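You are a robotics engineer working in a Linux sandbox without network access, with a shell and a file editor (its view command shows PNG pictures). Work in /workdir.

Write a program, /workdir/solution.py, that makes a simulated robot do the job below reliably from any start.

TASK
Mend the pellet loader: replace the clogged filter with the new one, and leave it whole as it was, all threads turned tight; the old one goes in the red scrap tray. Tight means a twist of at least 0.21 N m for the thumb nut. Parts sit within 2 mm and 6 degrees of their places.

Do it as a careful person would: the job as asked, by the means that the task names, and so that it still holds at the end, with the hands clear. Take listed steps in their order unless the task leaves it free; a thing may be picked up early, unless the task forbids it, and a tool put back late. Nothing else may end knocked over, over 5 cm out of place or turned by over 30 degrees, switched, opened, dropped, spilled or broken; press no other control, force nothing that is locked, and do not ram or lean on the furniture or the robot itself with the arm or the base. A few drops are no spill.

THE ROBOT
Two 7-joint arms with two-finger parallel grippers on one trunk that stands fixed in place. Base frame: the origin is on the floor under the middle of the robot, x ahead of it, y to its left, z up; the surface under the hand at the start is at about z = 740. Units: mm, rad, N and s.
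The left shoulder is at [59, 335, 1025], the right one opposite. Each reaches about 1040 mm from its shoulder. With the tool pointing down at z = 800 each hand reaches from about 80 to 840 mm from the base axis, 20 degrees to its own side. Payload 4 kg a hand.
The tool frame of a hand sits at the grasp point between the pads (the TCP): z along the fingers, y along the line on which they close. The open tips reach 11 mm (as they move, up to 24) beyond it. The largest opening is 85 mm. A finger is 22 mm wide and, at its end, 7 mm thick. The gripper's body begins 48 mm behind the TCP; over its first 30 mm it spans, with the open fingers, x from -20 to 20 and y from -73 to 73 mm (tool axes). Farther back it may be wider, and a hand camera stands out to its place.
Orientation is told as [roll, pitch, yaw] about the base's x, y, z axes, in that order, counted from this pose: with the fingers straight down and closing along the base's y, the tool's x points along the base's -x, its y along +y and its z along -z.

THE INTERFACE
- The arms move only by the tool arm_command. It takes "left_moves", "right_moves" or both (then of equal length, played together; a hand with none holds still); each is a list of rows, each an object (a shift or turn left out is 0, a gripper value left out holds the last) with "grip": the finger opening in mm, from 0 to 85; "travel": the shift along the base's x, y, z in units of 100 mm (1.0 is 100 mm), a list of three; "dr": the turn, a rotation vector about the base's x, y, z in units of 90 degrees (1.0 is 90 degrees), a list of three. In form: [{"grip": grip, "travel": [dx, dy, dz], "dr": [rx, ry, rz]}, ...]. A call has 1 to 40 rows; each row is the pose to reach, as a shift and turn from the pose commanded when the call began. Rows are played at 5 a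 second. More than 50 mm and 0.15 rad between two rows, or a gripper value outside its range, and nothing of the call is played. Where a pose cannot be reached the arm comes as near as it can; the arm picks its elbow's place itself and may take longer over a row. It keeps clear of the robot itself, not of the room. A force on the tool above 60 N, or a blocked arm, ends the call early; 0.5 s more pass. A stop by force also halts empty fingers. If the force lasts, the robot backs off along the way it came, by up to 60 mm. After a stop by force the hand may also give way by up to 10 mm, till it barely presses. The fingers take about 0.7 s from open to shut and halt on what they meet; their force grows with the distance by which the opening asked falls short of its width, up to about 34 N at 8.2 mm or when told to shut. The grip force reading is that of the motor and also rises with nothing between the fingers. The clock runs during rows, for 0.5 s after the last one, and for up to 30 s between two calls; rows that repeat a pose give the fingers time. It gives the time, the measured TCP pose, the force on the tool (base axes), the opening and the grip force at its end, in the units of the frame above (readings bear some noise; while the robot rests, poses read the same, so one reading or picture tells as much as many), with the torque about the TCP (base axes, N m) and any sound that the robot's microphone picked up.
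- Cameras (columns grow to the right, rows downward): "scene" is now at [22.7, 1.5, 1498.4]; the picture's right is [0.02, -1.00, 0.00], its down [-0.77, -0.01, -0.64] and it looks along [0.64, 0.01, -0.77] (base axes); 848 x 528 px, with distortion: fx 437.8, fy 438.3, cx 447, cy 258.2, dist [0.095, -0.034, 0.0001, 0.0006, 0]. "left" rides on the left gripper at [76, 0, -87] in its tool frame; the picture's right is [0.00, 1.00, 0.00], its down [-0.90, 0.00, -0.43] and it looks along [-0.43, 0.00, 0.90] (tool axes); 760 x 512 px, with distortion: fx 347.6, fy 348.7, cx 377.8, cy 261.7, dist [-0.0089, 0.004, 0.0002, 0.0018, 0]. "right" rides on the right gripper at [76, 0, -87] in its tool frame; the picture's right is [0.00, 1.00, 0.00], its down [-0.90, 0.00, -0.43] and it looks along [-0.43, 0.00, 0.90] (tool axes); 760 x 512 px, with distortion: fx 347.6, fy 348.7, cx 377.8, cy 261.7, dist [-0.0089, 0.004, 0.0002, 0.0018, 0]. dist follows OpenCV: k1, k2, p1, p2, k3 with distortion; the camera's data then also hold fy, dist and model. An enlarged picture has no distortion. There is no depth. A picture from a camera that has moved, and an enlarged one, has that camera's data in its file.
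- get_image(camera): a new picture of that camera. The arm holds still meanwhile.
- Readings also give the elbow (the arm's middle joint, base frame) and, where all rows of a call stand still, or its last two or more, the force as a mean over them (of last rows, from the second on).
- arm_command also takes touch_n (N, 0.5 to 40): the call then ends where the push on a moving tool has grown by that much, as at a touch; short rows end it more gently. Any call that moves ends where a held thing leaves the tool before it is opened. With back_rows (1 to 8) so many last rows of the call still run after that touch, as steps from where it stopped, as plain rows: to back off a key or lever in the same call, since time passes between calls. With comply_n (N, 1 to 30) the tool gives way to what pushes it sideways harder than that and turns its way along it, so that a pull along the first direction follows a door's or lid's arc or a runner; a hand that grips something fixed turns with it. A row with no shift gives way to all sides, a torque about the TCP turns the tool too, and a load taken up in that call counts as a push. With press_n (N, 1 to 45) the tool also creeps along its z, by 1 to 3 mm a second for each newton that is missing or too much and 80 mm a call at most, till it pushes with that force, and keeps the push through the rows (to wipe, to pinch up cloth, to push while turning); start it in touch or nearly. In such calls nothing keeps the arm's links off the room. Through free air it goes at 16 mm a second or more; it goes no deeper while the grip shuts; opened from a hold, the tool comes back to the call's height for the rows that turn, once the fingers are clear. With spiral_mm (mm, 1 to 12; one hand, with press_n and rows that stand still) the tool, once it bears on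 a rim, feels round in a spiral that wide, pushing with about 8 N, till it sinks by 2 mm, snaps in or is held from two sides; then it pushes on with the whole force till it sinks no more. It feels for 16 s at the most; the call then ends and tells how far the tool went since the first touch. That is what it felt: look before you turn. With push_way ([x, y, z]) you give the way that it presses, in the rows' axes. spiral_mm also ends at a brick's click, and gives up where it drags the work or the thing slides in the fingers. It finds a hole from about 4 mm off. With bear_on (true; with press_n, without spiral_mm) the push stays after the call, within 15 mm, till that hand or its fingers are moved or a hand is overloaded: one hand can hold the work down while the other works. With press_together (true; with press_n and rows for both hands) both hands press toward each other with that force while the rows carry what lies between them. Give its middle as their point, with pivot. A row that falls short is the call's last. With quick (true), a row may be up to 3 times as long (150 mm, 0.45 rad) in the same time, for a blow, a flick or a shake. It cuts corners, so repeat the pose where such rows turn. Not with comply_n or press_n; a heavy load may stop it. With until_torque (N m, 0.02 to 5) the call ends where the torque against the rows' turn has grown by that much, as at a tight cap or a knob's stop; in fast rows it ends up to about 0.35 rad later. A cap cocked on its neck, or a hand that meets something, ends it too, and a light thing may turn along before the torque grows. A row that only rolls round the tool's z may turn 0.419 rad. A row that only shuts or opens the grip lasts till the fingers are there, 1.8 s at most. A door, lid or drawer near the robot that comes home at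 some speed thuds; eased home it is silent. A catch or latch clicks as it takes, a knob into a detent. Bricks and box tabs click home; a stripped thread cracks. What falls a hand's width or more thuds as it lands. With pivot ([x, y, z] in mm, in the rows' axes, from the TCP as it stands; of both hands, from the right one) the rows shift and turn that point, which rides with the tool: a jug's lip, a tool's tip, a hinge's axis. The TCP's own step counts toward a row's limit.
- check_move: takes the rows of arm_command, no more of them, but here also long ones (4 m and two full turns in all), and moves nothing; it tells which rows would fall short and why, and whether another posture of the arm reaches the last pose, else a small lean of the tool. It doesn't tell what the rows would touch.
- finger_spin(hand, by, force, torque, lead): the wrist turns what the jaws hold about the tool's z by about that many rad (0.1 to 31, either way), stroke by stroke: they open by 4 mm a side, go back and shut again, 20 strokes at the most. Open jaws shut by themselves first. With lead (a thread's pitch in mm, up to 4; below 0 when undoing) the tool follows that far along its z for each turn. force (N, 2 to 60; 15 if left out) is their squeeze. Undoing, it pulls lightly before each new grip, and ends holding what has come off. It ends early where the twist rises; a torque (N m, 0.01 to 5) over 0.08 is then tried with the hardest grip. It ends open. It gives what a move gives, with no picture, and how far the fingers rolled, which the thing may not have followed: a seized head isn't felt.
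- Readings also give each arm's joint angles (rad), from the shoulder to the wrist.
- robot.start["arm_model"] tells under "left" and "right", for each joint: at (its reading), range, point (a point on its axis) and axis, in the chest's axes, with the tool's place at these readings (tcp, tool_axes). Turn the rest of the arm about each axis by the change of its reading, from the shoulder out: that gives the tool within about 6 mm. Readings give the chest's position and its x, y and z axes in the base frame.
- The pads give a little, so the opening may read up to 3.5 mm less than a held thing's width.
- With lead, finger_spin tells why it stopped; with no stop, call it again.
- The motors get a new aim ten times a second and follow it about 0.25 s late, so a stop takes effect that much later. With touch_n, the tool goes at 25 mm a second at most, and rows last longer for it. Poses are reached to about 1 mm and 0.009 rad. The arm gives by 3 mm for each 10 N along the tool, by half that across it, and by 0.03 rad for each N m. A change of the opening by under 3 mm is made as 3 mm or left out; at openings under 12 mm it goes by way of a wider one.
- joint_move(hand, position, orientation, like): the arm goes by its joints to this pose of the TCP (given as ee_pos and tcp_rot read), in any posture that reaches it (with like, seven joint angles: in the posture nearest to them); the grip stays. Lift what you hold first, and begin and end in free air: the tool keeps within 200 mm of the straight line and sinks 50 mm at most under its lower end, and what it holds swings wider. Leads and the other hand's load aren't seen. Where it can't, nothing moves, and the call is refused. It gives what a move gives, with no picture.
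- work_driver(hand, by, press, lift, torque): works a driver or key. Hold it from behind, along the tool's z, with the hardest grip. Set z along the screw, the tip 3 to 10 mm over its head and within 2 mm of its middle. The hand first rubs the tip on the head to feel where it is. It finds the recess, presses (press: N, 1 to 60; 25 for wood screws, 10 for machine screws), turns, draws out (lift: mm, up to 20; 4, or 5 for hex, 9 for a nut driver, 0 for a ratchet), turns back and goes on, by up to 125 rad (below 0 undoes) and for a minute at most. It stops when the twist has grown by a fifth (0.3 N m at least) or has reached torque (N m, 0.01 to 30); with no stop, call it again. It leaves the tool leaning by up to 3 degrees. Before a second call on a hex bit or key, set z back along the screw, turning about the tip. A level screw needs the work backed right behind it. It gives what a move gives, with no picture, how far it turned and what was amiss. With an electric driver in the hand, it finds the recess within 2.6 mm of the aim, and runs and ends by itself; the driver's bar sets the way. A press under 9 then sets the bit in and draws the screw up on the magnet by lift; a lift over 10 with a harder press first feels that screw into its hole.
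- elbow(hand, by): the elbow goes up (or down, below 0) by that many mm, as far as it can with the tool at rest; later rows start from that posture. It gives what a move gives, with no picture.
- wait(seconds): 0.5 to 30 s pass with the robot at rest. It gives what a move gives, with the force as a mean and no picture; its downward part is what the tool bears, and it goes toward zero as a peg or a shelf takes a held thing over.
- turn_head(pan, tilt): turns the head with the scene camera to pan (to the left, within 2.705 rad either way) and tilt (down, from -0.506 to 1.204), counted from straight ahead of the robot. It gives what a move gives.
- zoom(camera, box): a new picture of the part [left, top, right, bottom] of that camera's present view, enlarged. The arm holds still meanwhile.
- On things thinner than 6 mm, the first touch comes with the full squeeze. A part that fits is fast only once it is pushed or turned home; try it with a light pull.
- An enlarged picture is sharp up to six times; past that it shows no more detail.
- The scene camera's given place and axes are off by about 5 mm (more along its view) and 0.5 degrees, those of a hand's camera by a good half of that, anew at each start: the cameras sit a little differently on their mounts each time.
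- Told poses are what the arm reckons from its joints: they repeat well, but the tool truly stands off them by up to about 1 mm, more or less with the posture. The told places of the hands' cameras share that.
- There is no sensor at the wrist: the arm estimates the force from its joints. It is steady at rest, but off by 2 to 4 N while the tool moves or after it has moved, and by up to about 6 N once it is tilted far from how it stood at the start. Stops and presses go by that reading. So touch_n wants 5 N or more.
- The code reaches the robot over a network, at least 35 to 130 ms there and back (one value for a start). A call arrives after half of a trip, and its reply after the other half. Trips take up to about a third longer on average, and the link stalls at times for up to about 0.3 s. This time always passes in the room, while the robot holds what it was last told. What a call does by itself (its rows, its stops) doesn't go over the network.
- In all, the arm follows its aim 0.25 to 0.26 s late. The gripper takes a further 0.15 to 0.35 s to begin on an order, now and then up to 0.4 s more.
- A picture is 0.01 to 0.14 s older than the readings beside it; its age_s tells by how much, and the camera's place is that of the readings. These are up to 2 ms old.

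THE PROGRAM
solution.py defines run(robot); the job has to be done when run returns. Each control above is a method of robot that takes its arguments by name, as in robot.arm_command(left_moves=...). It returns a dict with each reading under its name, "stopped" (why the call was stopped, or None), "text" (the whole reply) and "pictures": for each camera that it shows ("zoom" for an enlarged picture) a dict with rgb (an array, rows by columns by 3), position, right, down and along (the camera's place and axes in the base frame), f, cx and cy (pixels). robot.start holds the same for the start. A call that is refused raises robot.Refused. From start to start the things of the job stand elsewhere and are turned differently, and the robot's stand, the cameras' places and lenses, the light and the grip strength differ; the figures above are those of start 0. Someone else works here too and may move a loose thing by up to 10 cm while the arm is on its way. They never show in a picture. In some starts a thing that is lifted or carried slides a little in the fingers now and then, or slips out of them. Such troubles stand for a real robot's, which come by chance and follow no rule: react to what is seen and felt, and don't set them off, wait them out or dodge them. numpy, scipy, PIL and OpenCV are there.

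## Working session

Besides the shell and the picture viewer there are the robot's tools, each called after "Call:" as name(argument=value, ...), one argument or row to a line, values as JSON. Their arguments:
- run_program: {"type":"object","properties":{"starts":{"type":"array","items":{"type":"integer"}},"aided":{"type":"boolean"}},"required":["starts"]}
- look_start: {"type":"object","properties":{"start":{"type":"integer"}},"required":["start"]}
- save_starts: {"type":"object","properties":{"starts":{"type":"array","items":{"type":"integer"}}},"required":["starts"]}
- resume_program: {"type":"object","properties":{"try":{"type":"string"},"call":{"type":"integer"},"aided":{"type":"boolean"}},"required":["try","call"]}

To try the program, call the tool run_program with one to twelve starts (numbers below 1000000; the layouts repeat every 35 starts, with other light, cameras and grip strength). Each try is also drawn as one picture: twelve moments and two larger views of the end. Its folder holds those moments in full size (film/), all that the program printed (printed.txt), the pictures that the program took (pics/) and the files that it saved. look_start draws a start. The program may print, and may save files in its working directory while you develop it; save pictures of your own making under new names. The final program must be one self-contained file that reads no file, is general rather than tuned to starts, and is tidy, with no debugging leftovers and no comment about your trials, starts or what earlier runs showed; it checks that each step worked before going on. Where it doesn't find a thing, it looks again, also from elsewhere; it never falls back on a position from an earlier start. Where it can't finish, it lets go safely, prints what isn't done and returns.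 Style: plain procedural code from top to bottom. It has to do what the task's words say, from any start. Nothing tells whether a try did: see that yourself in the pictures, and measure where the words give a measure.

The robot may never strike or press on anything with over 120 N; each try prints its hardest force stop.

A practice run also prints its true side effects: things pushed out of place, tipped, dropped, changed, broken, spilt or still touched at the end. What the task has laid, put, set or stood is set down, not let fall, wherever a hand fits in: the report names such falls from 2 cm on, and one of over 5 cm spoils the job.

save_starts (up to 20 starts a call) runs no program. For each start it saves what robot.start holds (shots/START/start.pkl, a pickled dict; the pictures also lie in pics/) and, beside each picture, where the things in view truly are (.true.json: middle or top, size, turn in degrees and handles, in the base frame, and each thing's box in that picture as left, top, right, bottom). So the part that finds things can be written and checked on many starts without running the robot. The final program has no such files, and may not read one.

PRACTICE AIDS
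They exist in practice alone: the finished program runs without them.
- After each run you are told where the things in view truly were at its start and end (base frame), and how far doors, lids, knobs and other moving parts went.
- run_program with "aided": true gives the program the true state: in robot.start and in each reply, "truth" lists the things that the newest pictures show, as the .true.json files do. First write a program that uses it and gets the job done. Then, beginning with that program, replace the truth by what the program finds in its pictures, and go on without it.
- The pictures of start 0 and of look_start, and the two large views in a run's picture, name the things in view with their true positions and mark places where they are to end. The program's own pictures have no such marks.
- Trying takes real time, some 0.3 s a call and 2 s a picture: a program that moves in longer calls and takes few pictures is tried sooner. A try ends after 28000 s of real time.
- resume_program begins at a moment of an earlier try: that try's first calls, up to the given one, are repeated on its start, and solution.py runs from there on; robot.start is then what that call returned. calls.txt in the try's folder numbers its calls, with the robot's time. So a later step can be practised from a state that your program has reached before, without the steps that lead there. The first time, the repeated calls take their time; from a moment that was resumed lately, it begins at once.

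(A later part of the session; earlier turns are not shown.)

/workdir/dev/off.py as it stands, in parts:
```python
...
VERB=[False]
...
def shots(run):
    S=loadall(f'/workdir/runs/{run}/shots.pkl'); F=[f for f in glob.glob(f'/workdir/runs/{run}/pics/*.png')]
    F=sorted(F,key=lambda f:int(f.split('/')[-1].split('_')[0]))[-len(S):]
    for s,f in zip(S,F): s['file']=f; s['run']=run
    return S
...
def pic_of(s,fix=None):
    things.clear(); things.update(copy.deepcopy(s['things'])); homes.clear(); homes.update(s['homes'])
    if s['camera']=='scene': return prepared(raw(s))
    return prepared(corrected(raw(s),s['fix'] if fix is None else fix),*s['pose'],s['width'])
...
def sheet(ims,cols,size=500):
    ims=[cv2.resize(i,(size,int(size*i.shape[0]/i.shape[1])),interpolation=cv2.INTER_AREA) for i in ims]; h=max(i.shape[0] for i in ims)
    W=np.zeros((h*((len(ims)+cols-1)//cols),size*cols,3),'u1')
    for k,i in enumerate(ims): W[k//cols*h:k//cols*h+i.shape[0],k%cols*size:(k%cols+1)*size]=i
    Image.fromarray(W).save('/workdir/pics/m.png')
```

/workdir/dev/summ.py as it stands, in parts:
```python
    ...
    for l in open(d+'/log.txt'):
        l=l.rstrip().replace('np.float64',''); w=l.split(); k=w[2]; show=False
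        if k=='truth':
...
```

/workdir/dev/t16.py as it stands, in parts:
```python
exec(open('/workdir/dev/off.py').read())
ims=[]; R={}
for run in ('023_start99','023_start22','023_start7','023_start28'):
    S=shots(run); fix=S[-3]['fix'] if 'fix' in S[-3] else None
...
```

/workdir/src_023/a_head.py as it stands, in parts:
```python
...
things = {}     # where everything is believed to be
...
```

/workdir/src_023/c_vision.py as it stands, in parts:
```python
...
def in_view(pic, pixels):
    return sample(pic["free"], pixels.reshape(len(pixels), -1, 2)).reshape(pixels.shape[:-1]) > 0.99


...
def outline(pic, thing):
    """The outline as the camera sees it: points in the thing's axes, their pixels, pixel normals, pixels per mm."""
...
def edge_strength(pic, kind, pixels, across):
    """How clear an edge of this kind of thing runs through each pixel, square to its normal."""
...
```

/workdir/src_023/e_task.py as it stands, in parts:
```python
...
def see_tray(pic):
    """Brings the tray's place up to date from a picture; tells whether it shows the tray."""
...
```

```bash
cd /workdir; python3 dev/summ.py 024 | grep -v calibrated | cut -c1-170 | awk '/^==/{n=0} {n++; if(n<42) print}' | grep -v "^      truth" | head -230
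```

```text
== 024_start46
  41.2 #18 NOTICE new filter [764.95 -45.63 740.  ] [745.89 -45.88 740.  ] 0.837
 162.3 #89 hold nut 2 [-3.05 -0.02 -0.31] [ 0.   -0.   -0.17] [(0.74), (0.76)] [525.72 211.95 775.41]
 245.0 #136 DROP lid [542.97 100.97 859.  ] r 115.438
 247.0 #140 LANDED lid ([532.0, 105.0, 813.0], [733.0, 893.0], 'tilt', 37, 'moved', 12)
 247.0 #140 STEP remove ('lid',) 1
 255.8 #148 SEARCH lid [506.97 106.97 824.  ] [519.9  105.98 805.83] 36.707 0.437
 255.8 #148 RIGHTING lid left ((-0.16037362058354987), (0.09999999999999987), 52, 34)
 278.5 #155 DROP lid [434.9  101.44 791.85] r 223.508
 280.6 #159 LANDED lid ([440.0, 101.0, 771.0], [740.0, 803.0], 'tilt', 0, 'moved', 5)
 280.6 #159 STEP remove ('lid',) 2
 292.9 #170 SEARCH lid [425.9  101.44 792.  ] [425.23 101.44 771.5 ] 0.000 0.553
 302.6 #172 seen lid [424.99 101.54 740.  ] 0.002 0.468
 359.9 #207 tray [ 617.82 -163.57  740.56] 1.741 0.499
 361.6 #209 tray [ 618.82 -163.21  740.52] 1.741 0.482
 419.3 #251 seen lid [408.81 100.78 740.  ] 0.006 0.466
 593.8 #365 SEARCH nut 3 [558.79  36.37 752.  ] [558.8  35.  749. ] 0.000 0.699
 616.7 #372 DROP nut 3 [601.14  32.22 847.  ] r 89.479
 618.8 #376 LANDED nut 3 ([569.0, 52.0, 749.0], [740.0, 758.0], 'tilt', 180, 'moved', 38)
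 618.8 #376 STEP fasten ('nut 3',) 1
 629.6 #386 SEARCH nut 3 [ 616.14 -165.78  816.  ] [ 617.04 -163.22  824.14] 180.000 0.333
 629.6 #386 SEARCH nut 3 [568.14  53.22 752.  ] [567.85  52.17 749.  ] 180.000 0.467
 629.6 #386 RIGHTING nut 3 left ((-2.9796835620692046), (-0.6), 13, 29.5)
 648.0 #388 seen nut 3 [568.46  52.5  758.  ] 0.972 0.495
 657.1 #393 DROP nut 3 [555.52  50.13 817.38] r 114.762
 659.1 #397 LANDED nut 3 ([556.0, 32.0, 755.0], [738.0, 772.0], 'tilt', 90, 'moved', 18)
 659.1 #397 STEP fasten ('nut 3',) 2
 671.8 #408 SEARCH nut 3 [555.52  32.13 752.  ] [554.37  33.28 754.5 ] 90.000 0.670
 671.8 #408 RIGHTING nut 3 left ((1.4248356560142676), (0.7999999999999997), 13, 29.5)
 685.7 #410 seen nut 3 [555.43  41.8  754.5 ] -0.164 0.400
 697.0 #416 hold nut 3 [-2.59 -1.01 -0.11] [-0.05  0.01  0.29] [(0.44), (0.41)] [517.47  32.47 777.38]
 699.1 #417 set down [519.19  29.85 741.4 ] 739.942 9.343
 713.7 #430 SEARCH nut 3 [519.07  28.78 752.  ] [519.62  27.35 749.  ] 0.000 0.685
   tight 0.53/0.44 n6 18° | 0.63/0.43 n10 13° | 0.49/0.46 n6 4°
== 024_start47
 255.6 #147 DROP lid [652.93 137.16 859.2 ] r 58.926
 257.5 #151 LANDED lid ([469.0, 189.0, 769.0], [666.0, 871.0], 'tilt', 133, 'moved', 191)
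 257.5 #151 STEP remove ('lid',) 1
 265.7 #159 SEARCH lid [ 706.93 -114.84  752.  ] [ 713.94 -112.72  775.5 ] 0.000 0.037
 265.7 #159 SEARCH lid [700.93 155.16 760.  ] [717.67 156.16 790.42] 0.000 0.049
 265.7 #159 SEARCH lid [490.93 182.16 752.  ] [470.25 207.59 771.5 ] 0.000 0.066
 265.7 #159 SEARCH lid [694.93 188.16 840.  ] [718.62 152.18 771.5 ] 0.000 0.013
 284.2 #167 SEARCH lid [ 706.53 -111.4   752.  ] [ 724.08 -120.48  775.5 ] 0.000 0.044
 284.2 #167 SEARCH lid [670.53 161.6  840.  ] [690.65 153.19 863.07] 33.535 0.062
 284.2 #167 SEARCH lid [ 793.53 -105.4   752.  ] [ 758.73 -137.33  775.5 ] 0.000 0.047
 284.2 #167 SEARCH lid [490.53 182.6  752.  ] [473.8  208.49 771.5 ] 0.000 0.063
 304.1 #175 SEARCH lid [428.53 284.6  816.  ] [432.25 284.13 778.63] 2.632 0.095
 304.1 #175 SEARCH lid [479.53 212.6  808.  ] [459.36 216.63 813.89] 55.820 0.062
 304.1 #175 SEARCH lid [686.53 215.6  752.  ] [675.91 242.92 771.5 ] 0.000 0.085
 304.1 #175 SEARCH lid [260.53  98.6  752.  ] [261.83  85.25 771.5 ] 0.000 0.055
 324.6 #183 SEARCH lid [772.53  61.6  752.  ] [762.83  62.74 766.08] 1.474 -1.007
 324.6 #183 SEARCH lid [ 895.53 -271.4   752.  ] [ 866.87 -277.71  771.5 ] 0.000 0.057
 324.6 #183 SEARCH lid [ 796.53 -121.4   768.  ] [ 761.48 -141.27  775.5 ] 0.000 0.028
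 324.6 #183 SEARCH lid [ 793.53 -238.4   776.  ] [ 764.91 -204.51  775.5 ] 0.000 0.028
 345.4 #191 SEARCH lid [694.53 219.6  752.  ] [716.03 190.63 765.99] 0.645 -1.034
 345.4 #191 SEARCH lid [742.53 219.6  768.  ] [749.94 217.83 784.6 ] 0.000 0.059
 345.4 #191 SEARCH lid [481.53 345.6  856.  ] [516.78 345.76 815.56] 81.209 0.085
 345.4 #191 SEARCH lid [997.53 273.6  768.  ] [1003.31  260.83  771.5 ] 0.000 0.014
 369.1 #199 SEARCH lid [ 698.53 -121.4   752.  ] [ 723.   -118.28  775.5 ] 0.000 0.030
 369.1 #199 SEARCH lid [ 695.53 -235.4   752.  ] [ 726.46 -200.11  775.5 ] 0.000 0.028
 369.1 #199 SEARCH lid [671.53  76.6  760.  ] [684.51  97.46 771.5 ] 0.000 0.039
 369.1 #199 SEARCH lid [ 260.53 -136.4   752.  ] [ 261.31 -134.16  771.5 ] 0.000 0.062
 386.3 #207 SEARCH lid [437.53 303.6  752.  ] [432.57 286.05 779.94] 0.429 0.039
 386.3 #207 SEARCH lid [263.53 693.6  752.  ] [263.48 714.47 771.5 ] 0.000 0.059
 386.3 #207 SEARCH lid [479.53 237.6  824.  ] [461.25 224.5  812.41] 89.786 0.096
 386.3 #207 SEARCH lid [683.53 225.6  760.  ] [670.09 243.86 785.31] 0.000 0.093
 386.3 #207 STEP remove ('lid',) 2
 405.2 #215 SEARCH lid [ 706.93 -111.84  752.  ] [ 720.42 -116.42  775.5 ] 0.000 0.023
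 405.2 #215 SEARCH lid [700.93 155.16 760.  ] [717.98 155.53 790.61] 0.000 0.058
 405.2 #215 SEARCH lid [490.93 182.16 752.  ] [470.54 207.32 771.5 ] 0.000 0.059
 405.2 #215 SEARCH lid [694.93 188.16 840.  ] [688.42 160.39 867.41] 33.672 0.018
 424.2 #223 SEARCH lid [ 706.53 -108.4   752.  ] [ 723.47 -115.31  775.5 ] 0.000 0.027
 424.2 #223 SEARCH lid [490.53 185.6  752.  ] [480.72 198.94 771.5 ] 0.000 0.045
 424.2 #223 SEARCH lid [670.53 161.6  840.  ] [697.32 149.81 857.05] 20.926 0.063
 424.2 #223 SEARCH lid [697.53 122.6  856.  ] [712.06 145.67 843.45] 0.000 0.184
== 024_start49
  40.2 #18 NOTICE new filter [727.23 -57.2  740.  ] [712.31 -61.17 740.  ] 0.805
 181.5 #98 hold nut 2 [-0.29  0.15  4.29] [-0.   -0.05  0.14] [(0.34), (0.69)] [528.39 210.57 780.72]
 317.6 #173 DROP old filter [678.52 -15.89 832.04] r 117.880
 319.6 #177 LANDED old filter ([656.0, -124.0, 768.0], [730.0, 806.0], 'tilt', 90, 'moved', 110)
 319.6 #177 STEP scrap ('old filter',) 1
 335.4 #189 SEARCH old filter [ 648.52 -117.89  760.  ] [ 654.81 -123.46  768.  ] 90.000 0.579
 335.4 #189 RIGHTING old filter left ((-1.7480996200892067), (0.3999999999999998), 36.0, 72)
 360.5 #198 set down [ 598.06 -114.56  767.98] 739.982 89.999
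 372.9 #211 SEARCH old filter [585.53 -81.47 792.  ] [591.85 -78.63 768.  ] 90.000 0.681
 372.9 #211 RIGHTING old filter left ((1.8204034124627206), (-0.5), 57, 55)
 415.3 #233 SEARCH old filter [590.32 -75.86 768.  ] [590.63 -78.67 776.  ] 0.000 0.766
 442.9 #243 tray [ 700.54 -235.79  740.86] 1.613 0.377
 447.0 #246 tray [ 715.57 -236.84  739.6 ] 1.587 0.365
 450.2 #248 tray [ 700.57 -235.57  740.53] 1.612 0.385
 451.9 #250 tray [ 698.97 -235.91  740.71] 1.614 0.459
 498.3 #282 DROP cover [658.81 100.33 843.  ] r 0.000
 500.4 #286 LANDED cover ([660.0, 100.0, 833.0], [818.0, 847.0], 'tilt', 0, 'moved', 1)
 500.4 #286 STEP install ('cover',) 1
 511.4 #296 SEARCH cover [658.81 100.33 840.  ] [659.06 100.34 834.37] 0.000 0.862
 551.3 #322 SEARCH lid [390.59  12.95 792.  ] [391.35  11.4  771.5 ] 0.000 0.551
 560.9 #324 seen lid [391.77  11.37 740.  ] -0.039 0.492
 591.1 #344 DROP nut 1 [738.54 100.29 845.  ] r 79.736
 593.1 #348 LANDED nut 1 ([740.0, 100.0, 841.0], [832.0, 850.0], 'tilt', 0, 'moved', 1)
 593.1 #348 STEP fasten ('nut 1',) 1
 604.5 #359 SEARCH nut 1 [741.54 100.29 832.  ] [738.54 100.62 842.02] 0.000 0.708
 626.3 #368 hold nut 1 [ 1.73  0.92 -0.13] [-0. -0.  0.] [(0.49), (0.29)] [740.28 101.59 845.03]
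 629.7 #372 hold nut 1 [ 0.21  0.87 -0.09] [ 0.   -0.01 -0.01] [(0.48), (0.31)] [740.48 100.02 846.96]
 632.0 #374 try nut 1 [2. 0. 0.] [ 1.56  0.87 -1.09] [-1.   0.3  5.1]
 635.5 #378 try nut 1 [1.   1.73 0.  ] [0.56 0.3  0.58] [-5.1 -2.1  8. ]
 636.5 #380 hold nut 1 [ 0.21  0.07 -3.46] [-0.   -0.05 -0.02] [(0.46), (0.6)] [741.21 103.91 841.33]
 638.9 #382 try nut 1 [-1.    1.73  0.  ] [-0.04  0.53 -2.4 ] [ 3.2 -2.1  4.4]
 707.4 #426 DROP nut 2 [567.31 192.46 812.89] r 129.841
 709.4 #430 LANDED nut 2 ([521.0, 105.0, 749.0], [740.0, 758.0], 'tilt', 180, 'moved', 99)
 709.4 #430 STEP fasten ('nut 2',) 1
 720.5 #441 SEARCH nut 2 [519.31 108.46 752.  ] [519.01 105.53 749.  ] 180.000 0.506
 720.5 #441 RIGHTING nut 2 left ((-1.8800141989995742), (-0.5), 13, 29.5)
== 024_start50
 118.2 #64 DROP nut 1 [729.96 239.56 776.04] r 156.491
 120.2 #68 LANDED nut 1 ([776.0, 264.0, 749.0], [740.0, 758.0], 'tilt', 180, 'moved', 52)
 120.2 #68 STEP remove ('nut 1',) 1
 131.0 #79 SEARCH nut 1 [771.96 263.56 752.  ] [775.05 264.43 749.  ] 180.000 0.570
 131.0 #79 RIGHTING nut 1 left ((1.9239243037763447), (-0.5), 13, 29.5)
 158.7 #88 set down [719.68 318.82 754.3 ] 739.553 90.777
 173.0 #101 SEARCH nut 1 [708.23 309.84 752.  ] [707.84 308.98 754.5 ] 90.000 0.739
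 173.0 #101 RIGHTING nut 1 left ((-1.5265326891397455), (-0.4), 13, 29.5)
 192.3 #108 DROP nut 1 [708.99 311.92 778.69] r 217.907
 194.2 #112 LANDED nut 1 ([694.0, 373.0, 749.0], [740.0, 758.0], 'tilt', 180, 'moved', 63)
 194.2 #112 STEP remove ('nut 1',) 2
 206.6 #123 SEARCH nut 1 [690.99 371.92 752.  ] [692.44 372.4  749.  ] 180.000 0.545
 206.6 #123 RIGHTING nut 1 left ((1.292370291091583), (-0.5), 13, 29.5)
 230.9 #132 set down [686.27 377.51 753.35] 738.618 90.751
 245.1 #145 SEARCH nut 1 [689.57 369.46 752.  ] [687.88 368.72 754.5 ] 90.000 0.658
 245.1 #145 RIGHTING nut 1 left ((-1.2006424957527368), (-0.5), 13, 29.5)
 282.6 #167 SEARCH nut 1 [690.08 368.66 752.  ] [689.51 368.23 749.  ] 0.000 0.668
 372.3 #214 hold nut 2 [-3.37 -0.93  0.1 ] [ 0.   -0.   -0.37] [(0.63), (0.75)] [527.21 208.92 775.43]
 376.0 #216 set down [530.34 209.56 737.14] 737.117 0.169
 441.6 #247 DROP nut 3 [553.85   0.28 824.02] r 145.339
 443.5 #251 LANDED nut 3 ([552.0, 2.0, 749.0], [740.0, 758.0], 'tilt', 0, 'moved', 3)
 443.5 #251 STEP remove ('nut 3',) 1
 454.4 #262 SEARCH nut 3 [550.85   3.28 752.  ] [551.8    1.61 749.  ] 0.000 0.696
 537.7 #312 DROP old filter [675.76 -18.52 832.17] r 119.169
 539.6 #316 LANDED old filter ([924.0, -53.0, 768.0], [729.0, 807.0], 'tilt', 90, 'moved', 251)
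 539.6 #316 STEP scrap ('old filter',) 1
 556.7 #328 SEARCH old filter [609.76 -87.52 752.  ] [607.11 -86.82 776.  ] 0.000 0.731
 556.7 #328 SEARCH old filter [ 669.76 -177.52  752.  ] [ 680.57 -179.67  772.  ] 90.000 0.284
 556.7 #328 SEARCH old filter [ 738.76 -177.52  752.  ] [ 711.96 -182.29  788.4 ] 90.000 0.311
 556.7 #328 SEARCH old filter [ 663.76 -279.52  792.  ] [ 680.47 -265.02  772.  ] 90.000 0.225
 579.2 #336 SEARCH old filter [610.96 -86.4  752.  ] [607.46 -86.23 776.  ] 0.000 0.728
 579.2 #336 SEARCH old filter [ 727.96 -158.4   752.  ] [ 721.46 -172.96  772.  ] 90.000 0.226
 579.2 #336 SEARCH old filter [ 676.96 -170.4   752.  ] [ 671.73 -185.06  776.24] 74.173 0.122
 579.2 #336 SEARCH old filter [661.96  60.6  832.  ] [646.24  77.85 801.46] 90.000 0.161
 600.7 #344 SEARCH old filter [934.96 -60.4  792.  ] [963.78 -44.96 768.  ] 90.000 0.437
 600.7 #344 RIGHTING old filter right None
 600.7 #344 STEP scrap ('old filter',) 2
 622.1 #353 SEARCH old filter [957.78 -44.96 792.  ] [971.18 -41.57 768.  ] 90.000 0.614
 622.1 #353 RIGHTING old filter right None
== 024_start52
 307.1 #175 tray [731.16 -78.57 740.09] 0.580 0.448
 350.2 #207 DROP cover [533.62 117.33 800.09] r 127.394
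 352.1 #211 LANDED cover ([508.0, 126.0, 755.0], [740.0, 769.0], 'tilt', 0, 'moved', 27)
 352.1 #211 STEP install ('cover',) 1
 363.1 #222 SEARCH cover [506.62 126.33 760.  ] [508.05 127.58 754.5 ] 0.000 0.801
 400.9 #244 DROP lid [656.51 120.01 859.02] r 18.230
 402.8 #248 LANDED lid ([671.0, 112.0, 867.0], [835.0, 898.0], 'tilt', 0, 'moved', 17)
 402.8 #248 STEP install ('lid',) 1
 411.1 #256 SEARCH lid [659.51 117.01 888.  ] [658.44 114.44 867.32] 0.000 0.530
 520.6 #330 DROP nut 2 [563.92 196.98 790.05] r 135.085
 522.4 #334 LANDED nut 2 ([523.0, 142.0, 749.0], [740.0, 758.0], 'tilt', 180, 'moved', 69)
 522.4 #334 STEP fasten ('nut 2',) 1
 533.1 #345 SEARCH nut 2 [521.92 145.98 752.  ] [522.91 143.32 749.  ] 180.000 0.475
 533.1 #345 RIGHTING nut 2 left ((-2.2197844160092783), (-0.5), 13, 29.5)
 556.7 #352 DROP nut 2 [557.54 209.74 809.47] r 148.652
 558.6 #356 LANDED nut 2 ([500.0, 112.0, 749.0], [740.0, 758.0], 'tilt', 180, 'moved', 113)
 558.6 #356 STEP fasten ('nut 2',) 2
 570.7 #367 SEARCH nut 2 [497.54 116.74 752.  ] [499.02 113.67 749.  ] 180.000 0.439
 570.7 #367 RIGHTING nut 2 left ((-1.2309098859474528), (-0.5), 13, 29.5)
 594.8 #376 set down [445.11 -35.26 754.08] 739.257 91.040
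 611.4 #389 SEARCH nut 2 [449.7  -25.81 752.  ] [448.31 -28.26 754.5 ] 90.000 0.702
 611.4 #389 RIGHTING nut 2 left ((1.021599162153834), (-0.5), 13, 29.5)
 652.3 #411 SEARCH nut 2 [450.38 -28.71 752.  ] [450.84 -28.21 749.  ] 0.000 0.703
   tight 0.62/0.47 n12 22° | 0.57/0.48 n10 20° | 0.63/0.45 n7 11°
== 024_start53
 237.6 #132 DROP nut 3 [627.69   0.09 824.01] r 151.864
 239.6 #136 LANDED nut 3 ([626.0, -2.0, 749.0], [740.0, 758.0], 'tilt', 0, 'moved', 3)
 239.6 #136 STEP remove ('nut 3',) 1
 250.9 #147 SEARCH nut 3 [528.69  30.09 808.  ] [539.64  16.12 754.5 ] 90.000 0.257
 250.9 #147 SEARCH nut 3 [624.69  -2.91 752.  ] [625.52  -3.33 749.  ] 0.000 0.693
 311.4 #182 DROP cover [583.6  148.69 832.02] r 76.206
 313.4 #186 LANDED cover ([405.0, 193.0, 755.0], [740.0, 769.0], 'tilt', 0, 'moved', 184)
 313.4 #186 STEP remove ('cover',) 1
 325.0 #197 SEARCH cover [406.6  193.69 760.  ] [404.89 193.07 754.5 ] 0.000 0.768
 340.9 #204 DROP cover [409.82 188.55 776.03] r 253.173
 342.9 #208 LANDED cover ([410.0, 189.0, 755.0], [740.0, 769.0], 'tilt', 0, 'moved', 0)
 342.9 #208 STEP remove ('cover',) 2
 358.4 #223 SEARCH cover [409.82 188.55 760.  ] [409.74 187.96 754.5 ] 0.000 0.764
 403.9 #247 DROP old filter [ 700.49 -180.26  786.  ] r 331.289
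 405.8 #251 LANDED old filter ([700.0, -179.0, 780.0], [744.0, 816.0], 'tilt', 0, 'moved', 1)
 405.8 #251 STEP scrap ('old filter',) 1
 422.3 #263 SEARCH old filter [ 859.49 -285.26  752.  ] [ 855.42 -298.    768.  ] 90.000 0.343
 422.3 #263 SEARCH old filter [ 703.49 -180.26  768.  ] [ 699.96 -180.63  780.  ] 0.000 0.743
 447.0 #272 tray [ 698.53 -180.38  740.53] 1.571 0.468
 512.2 #319 DROP lid [620.41 344.66 776.14] r 200.064
 514.2 #323 LANDED lid ([632.0, 338.0, 771.0], [740.0, 803.0], 'tilt', 0, 'moved', 13)
 514.2 #323 STEP install ('lid',) 1
 525.3 #334 SEARCH lid [617.41 335.66 792.  ] [618.64 336.61 771.5 ] 0.000 0.630
 705.1 #444 DROP nut 3 [619.55  79.42 847.  ] r 79.973
 707.1 #448 LANDED nut 3 ([620.0, 81.0, 841.0], [832.0, 850.0], 'tilt', 0, 'moved', 2)
 707.1 #448 STEP fasten ('nut 3',) 1
 718.8 #458 SEARCH nut 3 [619.55  79.42 832.  ] [619.78  79.75 841.49] 0.000 0.722
 746.9 #467 hold nut 3 [-4.27 -0.95 -1.14] [-0.   -0.05  0.17] [(0.17), (0.75)] [618.47  75.65 843.88]
 746.9 #467 STEP fasten ('nut 3',) 2
   tight 0.52/0.40 n4 12° | 0.56/0.50 n10 18° | 0.56/0.47 n5 11°
== 024_start56
 100.2 #48 DROP nut 1 [731.92 306.26 776.02] r 127.560
 102.1 #52 LANDED nut 1 ([731.0, 308.0, 749.0], [740.0, 758.0], 'tilt', 0, 'moved', 2)
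 102.1 #52 STEP remove ('nut 1',) 1
 113.0 #63 SEARCH nut 1 [731.92 309.26 752.  ] [730.67 307.71 749.  ] 0.000 0.626
 191.1 #110 DROP nut 2 [550.81 301.99 791.47] r 148.361
 193.1 #114 LANDED nut 2 ([549.0, 301.0, 749.0], [740.0, 758.0], 'tilt', 0, 'moved', 2)
 193.1 #114 STEP remove ('nut 2',) 1
 205.2 #125 SEARCH nut 2 [547.81 301.99 752.  ] [548.47 301.98 749.  ] 0.000 0.677
 308.6 #186 DROP lid [647.98 258.89 859.16] r 58.894
 310.6 #190 LANDED lid ([757.0, 477.0, 781.0], [691.0, 871.0], 'tilt', 133, 'moved', 244)
 310.6 #190 STEP remove ('lid',) 1
 318.9 #198 SEARCH lid [497.98  21.89 752.  ] [479.71  11.61 779.39] 1.816 0.086
 318.9 #198 SEARCH lid [644.98 156.89 816.  ] [638.51 183.2  826.18] 79.134 0.006
 318.9 #198 SEARCH lid [698.98 501.89 752.  ] [723.31 494.45 771.5 ] 0.000 0.028
 318.9 #198 SEARCH lid [752.98 468.89 752.  ] [742.66 438.11 771.5 ] 0.000 0.041
 336.4 #206 SEARCH lid [754.64 468.16 752.  ] [744.61 437.73 771.5 ] 0.000 0.056
 336.4 #206 SEARCH lid [661.64 -62.84 752.  ] [675.88 -60.87 775.5 ] 0.000 0.032
 336.4 #206 SEARCH lid [619.64 210.16 832.  ] [637.8  204.78 860.4 ] 34.376 0.046
 336.4 #206 SEARCH lid [649.64 171.16 848.  ] [657.25 193.21 828.58] 22.943 0.039
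 363.9 #218 SEARCH lid [473.64  24.16 752.  ] [479.93  13.74 781.33] 0.000 0.111
 363.9 #218 SEARCH lid [212.64 249.16 752.  ] [204.13 231.52 771.5 ] 0.000 0.033
```

```bash
cd /workdir && grep -n "STEP fasten ('nut 3',) 0" -A42 runs/024_start49/log.txt | cut -c1-200 | sed 's/np.float64//g'; echo; grep -n "DROP nut 3" -A22 runs/024_start59/log.txt | grep -v "pose\|truth" | cut -c1-200| sed 's/np.float64//g'
```

```text
524: 884.1 #529 STEP fasten ('nut 3',) 0
525- 886.0 #530 settle [30.85 64.68 49.6   0.2  -0.  ]
526- 886.8 #531 settle [31.25 64.78 49.    0.2  -0.  ]
527- 887.5 #532 settle [31.26 63.21 48.    0.2   0.  ]
528- 888.3 #534   truth [] hand [562.4   52.27 844.8   -0.43   0.  ]
529- 888.3 #534   sight nut 3 [530.09 -11.2  740.  ] 1.080 0.732
530- 888.3 #534 seen nut 3 [530.09 -11.2  740.  ] -2.334 0.732
531- 890.4 #536   truth [] hand [560.9   51.87 800.1   -0.43   0.  ]
532- 890.4 #536 between nut 3 [0.21 0.13 0.  ] [30.81 63.07 47.1   0.2   0.  ] 0.924 0.755
533- 895.0 #539 settle [30.7  63.11 47.02  0.18 -0.01]
534- 896.2 #541   truth [] hand [375.92 100.81 949.96  -0.63   0.41]
535- 898.3 #543   truth [] hand [526.16 100.84 949.56  -0.46   0.41]
536- 900.2 #545   truth [('thumb nut', [532.0, -11.0, 749.0], 740.0, -21.0, 0)] hand [530.55 -11.63 949.65  -0.63   0.41]
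537- 902.2 #547   truth [] hand [422.76 -42.14 949.65  -0.8    0.4 ]
538- 902.2 #547 patches [[530.09, -11.2, 752.0, 0.55], [617.09, 168.8, 840.0, 0.53], [647.09, -170.2, 752.0, 0.4], [737.09, 99.8, 832.0, 0.36], [659.09, 99.8, 856.0, 0.29]]
539- 902.2 #547     pose [530.08 -10.63 749.45] 0.031 740.178 0.794 0.726 True
540- 902.2 #547     pose [530.26 -10.7  756.2 ] 3.121 746.906 0.685 0.445 False
541- 902.2 #547     pose [526.46  -8.44 756.54] 1.681 741.140 0.628 0.303 True
542- 902.2 #547     pose [532.07  -6.1  753.4 ] 1.514 738.809 0.616 0.332 True
543- 902.2 #547     pose [530.08 -10.63 749.45] 0.031 740.178 0.794 0.726 True
544- 902.2 #547     pose [530.03 -10.62 749.51] 0.029 740.260 0.793 0.726 True
545- 902.2 #547     pose [530.06 -10.6  749.48] 0.030 740.217 0.790 0.723 True
546- 902.2 #547     pose [530.06 -10.62 749.53] 0.030 740.270 0.787 0.726 True
547- 902.2 #547     pose [530.08 -10.6  749.49] 0.027 740.245 0.787 0.726 True
548- 902.2 #547     pose [530.14 -10.62 749.43] 0.024 740.208 0.782 0.726 True
549- 902.2 #547     pose [530.12 -10.6  749.44] 0.027 740.200 0.783 0.726 True
550- 902.2 #547     pose [530.08 -10.61 749.5 ] 0.028 740.245 0.780 0.726 True
551- 902.2 #547 SEARCH nut 3 [530.09 -11.2  752.  ] [530.2  -10.66 749.  ] 0.000 0.726
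552- 911.4 #548 settle [-78.13 -23.15 143.27  -0.13   0.3 ]
553- 912.2 #549 settle [-76.03 -22.05 141.57  -0.13   0.3 ]
554- 913.0 #550 settle [-74.15 -22.34 139.14  -0.12   0.3 ]
555- 914.0 #552   truth [] hand [457.94 -31.57 935.11  -0.75   0.29]
556- 914.0 #552   sight nut 3 [530.57 -10.47 740.  ] 0.909 0.725
557- 914.0 #552 seen nut 3 [530.57 -10.47 740.  ] -2.324 0.725
558- 915.7 #554   truth [] hand [458.03 -30.28 904.23  -0.75   0.3 ]
559- 915.7 #554 between nut 3 [-0.21 -0.2   0.  ] [-72.54 -19.81 151.23  -0.12   0.3 ] 1.010 0.711
560- 920.3 #557 settle [-72.65 -19.01 153.    -0.11   0.3 ]
561- 921.9 #559   truth [] hand [376.18 100.6  949.29  -0.63   0.39]
562- 924.0 #561   truth [] hand [526.   101.33 949.41  -0.46   0.4 ]
563- 925.9 #563   truth [('thumb nut', [532.0, -11.0, 749.0], 740.0, -21.0, 0)] hand [530.35 -10.68 950.01  -0.63   0.4 ]
564- 927.8 #565   truth [] hand [422.77 -41.23 950.52  -0.8    0.4 ]
565- 927.8 #565 patches [[530.57, -10.47, 752.0, 0.54], [617.57, 169.53, 840.0, 0.53], [644.57, -169.47, 752.0, 0.39], [737.57, 100.53, 832.0, 0.36], [659.57, 100.53, 856.0, 0.29]]
566- 927.8 #565     pose [530.04 -10.54 749.26] 0.029 740.002 0.794 0.734 True

206: 353.4 #192 DROP nut 3 [600.43 -46.33 852.49] r 75.232
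208- 355.4 #196 LANDED nut 3 ([577.0, -61.0, 749.0], [740.0, 758.0], 'tilt', 180, 'moved', 28)
209- 355.4 #196 STEP remove ('nut 3',) 1
214- 367.3 #206 patches [[708.43, 148.67, 752.0, 0.63], [486.43, -61.33, 808.0, 0.61], [600.43, 184.67, 752.0, 0.53], [576.43, -58.33, 752.0, 0.51], [660.43, 1.67, 880.0, 0.39]]
227- 367.3 #206 SEARCH nut 3 [486.43 -61.33 808.  ] [489.24 -61.36 804.37] 0.000 0.383
228- 367.3 #206 RIGHTING nut 3 right None
```

```bash
cd /workdir && cat > dev/t17.py <<'EOF'
exec(open('/workdir/dev/off.py').read())
ims=[]; VERB[0]=True
for run,ns in (('024_start49',(243,246,248)),('023_start99',(181,)),('024_start52',(175,)),('024_start53',(272,))):
    for s in shots(run):
        if s['n'] in ns:
            pic=pic_of(s); see_tray(pic); t=things['tray']
            local,pixels,across,scale=outline(pic,t)
            offsets = 0.5 * np.arange(-13, 14)
            strength = edge_strength(pic, 'tray', pixels[:, None] + offsets[:, None] * across[:, None], across)
            on, beside = strength[:, np.abs(offsets) <= max(0.8, 0.45 * scale)].max(1), strength[:, np.abs(offsets) >= 3].mean(1)
            v=(on-beside)/(on+beside+.05); ok=in_view(pic,pixels)
            im=cv2.resize((255*(pic['rgb']/255.)**.6).astype('u1'),None,fx=2,fy=2,interpolation=cv2.INTER_CUBIC)
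            for u,w in zip(pixels[ok],v[ok]): cv2.circle(im,tuple(np.round(u*2+.5).astype(int)),3,(0,255,0) if w>.45 else (255,255,0) if w>.2 else (0,0,255),-1)
            if s['camera']=='scene':
                c=(pixels.mean(0)*2).astype(int); im=im[c[1]-130:c[1]+130,c[0]-190:c[0]+190]
            ims.append(np.ascontiguousarray(im))
sheet(ims,3,600)
EOF
python3 dev/t17.py
```

```text
tray [ 700.54 -235.79  740.86] 1.6133728617984602 0.3766115339178788
tray [ 715.57 -236.84  739.6 ] 1.5873460250762497 0.3652971188227336
tray [ 700.57 -235.57  740.53] 1.6119634091660004 0.3849120391042609
tray [ 644.38 -192.96  740.33] 2.433216580161599 0.46100094204857234
tray [731.16 -78.57 740.09] 0.5800163462848783 0.4482163094185494
tray [ 698.53 -180.38  740.53] 1.5706019482493856 0.46761303183473185
```

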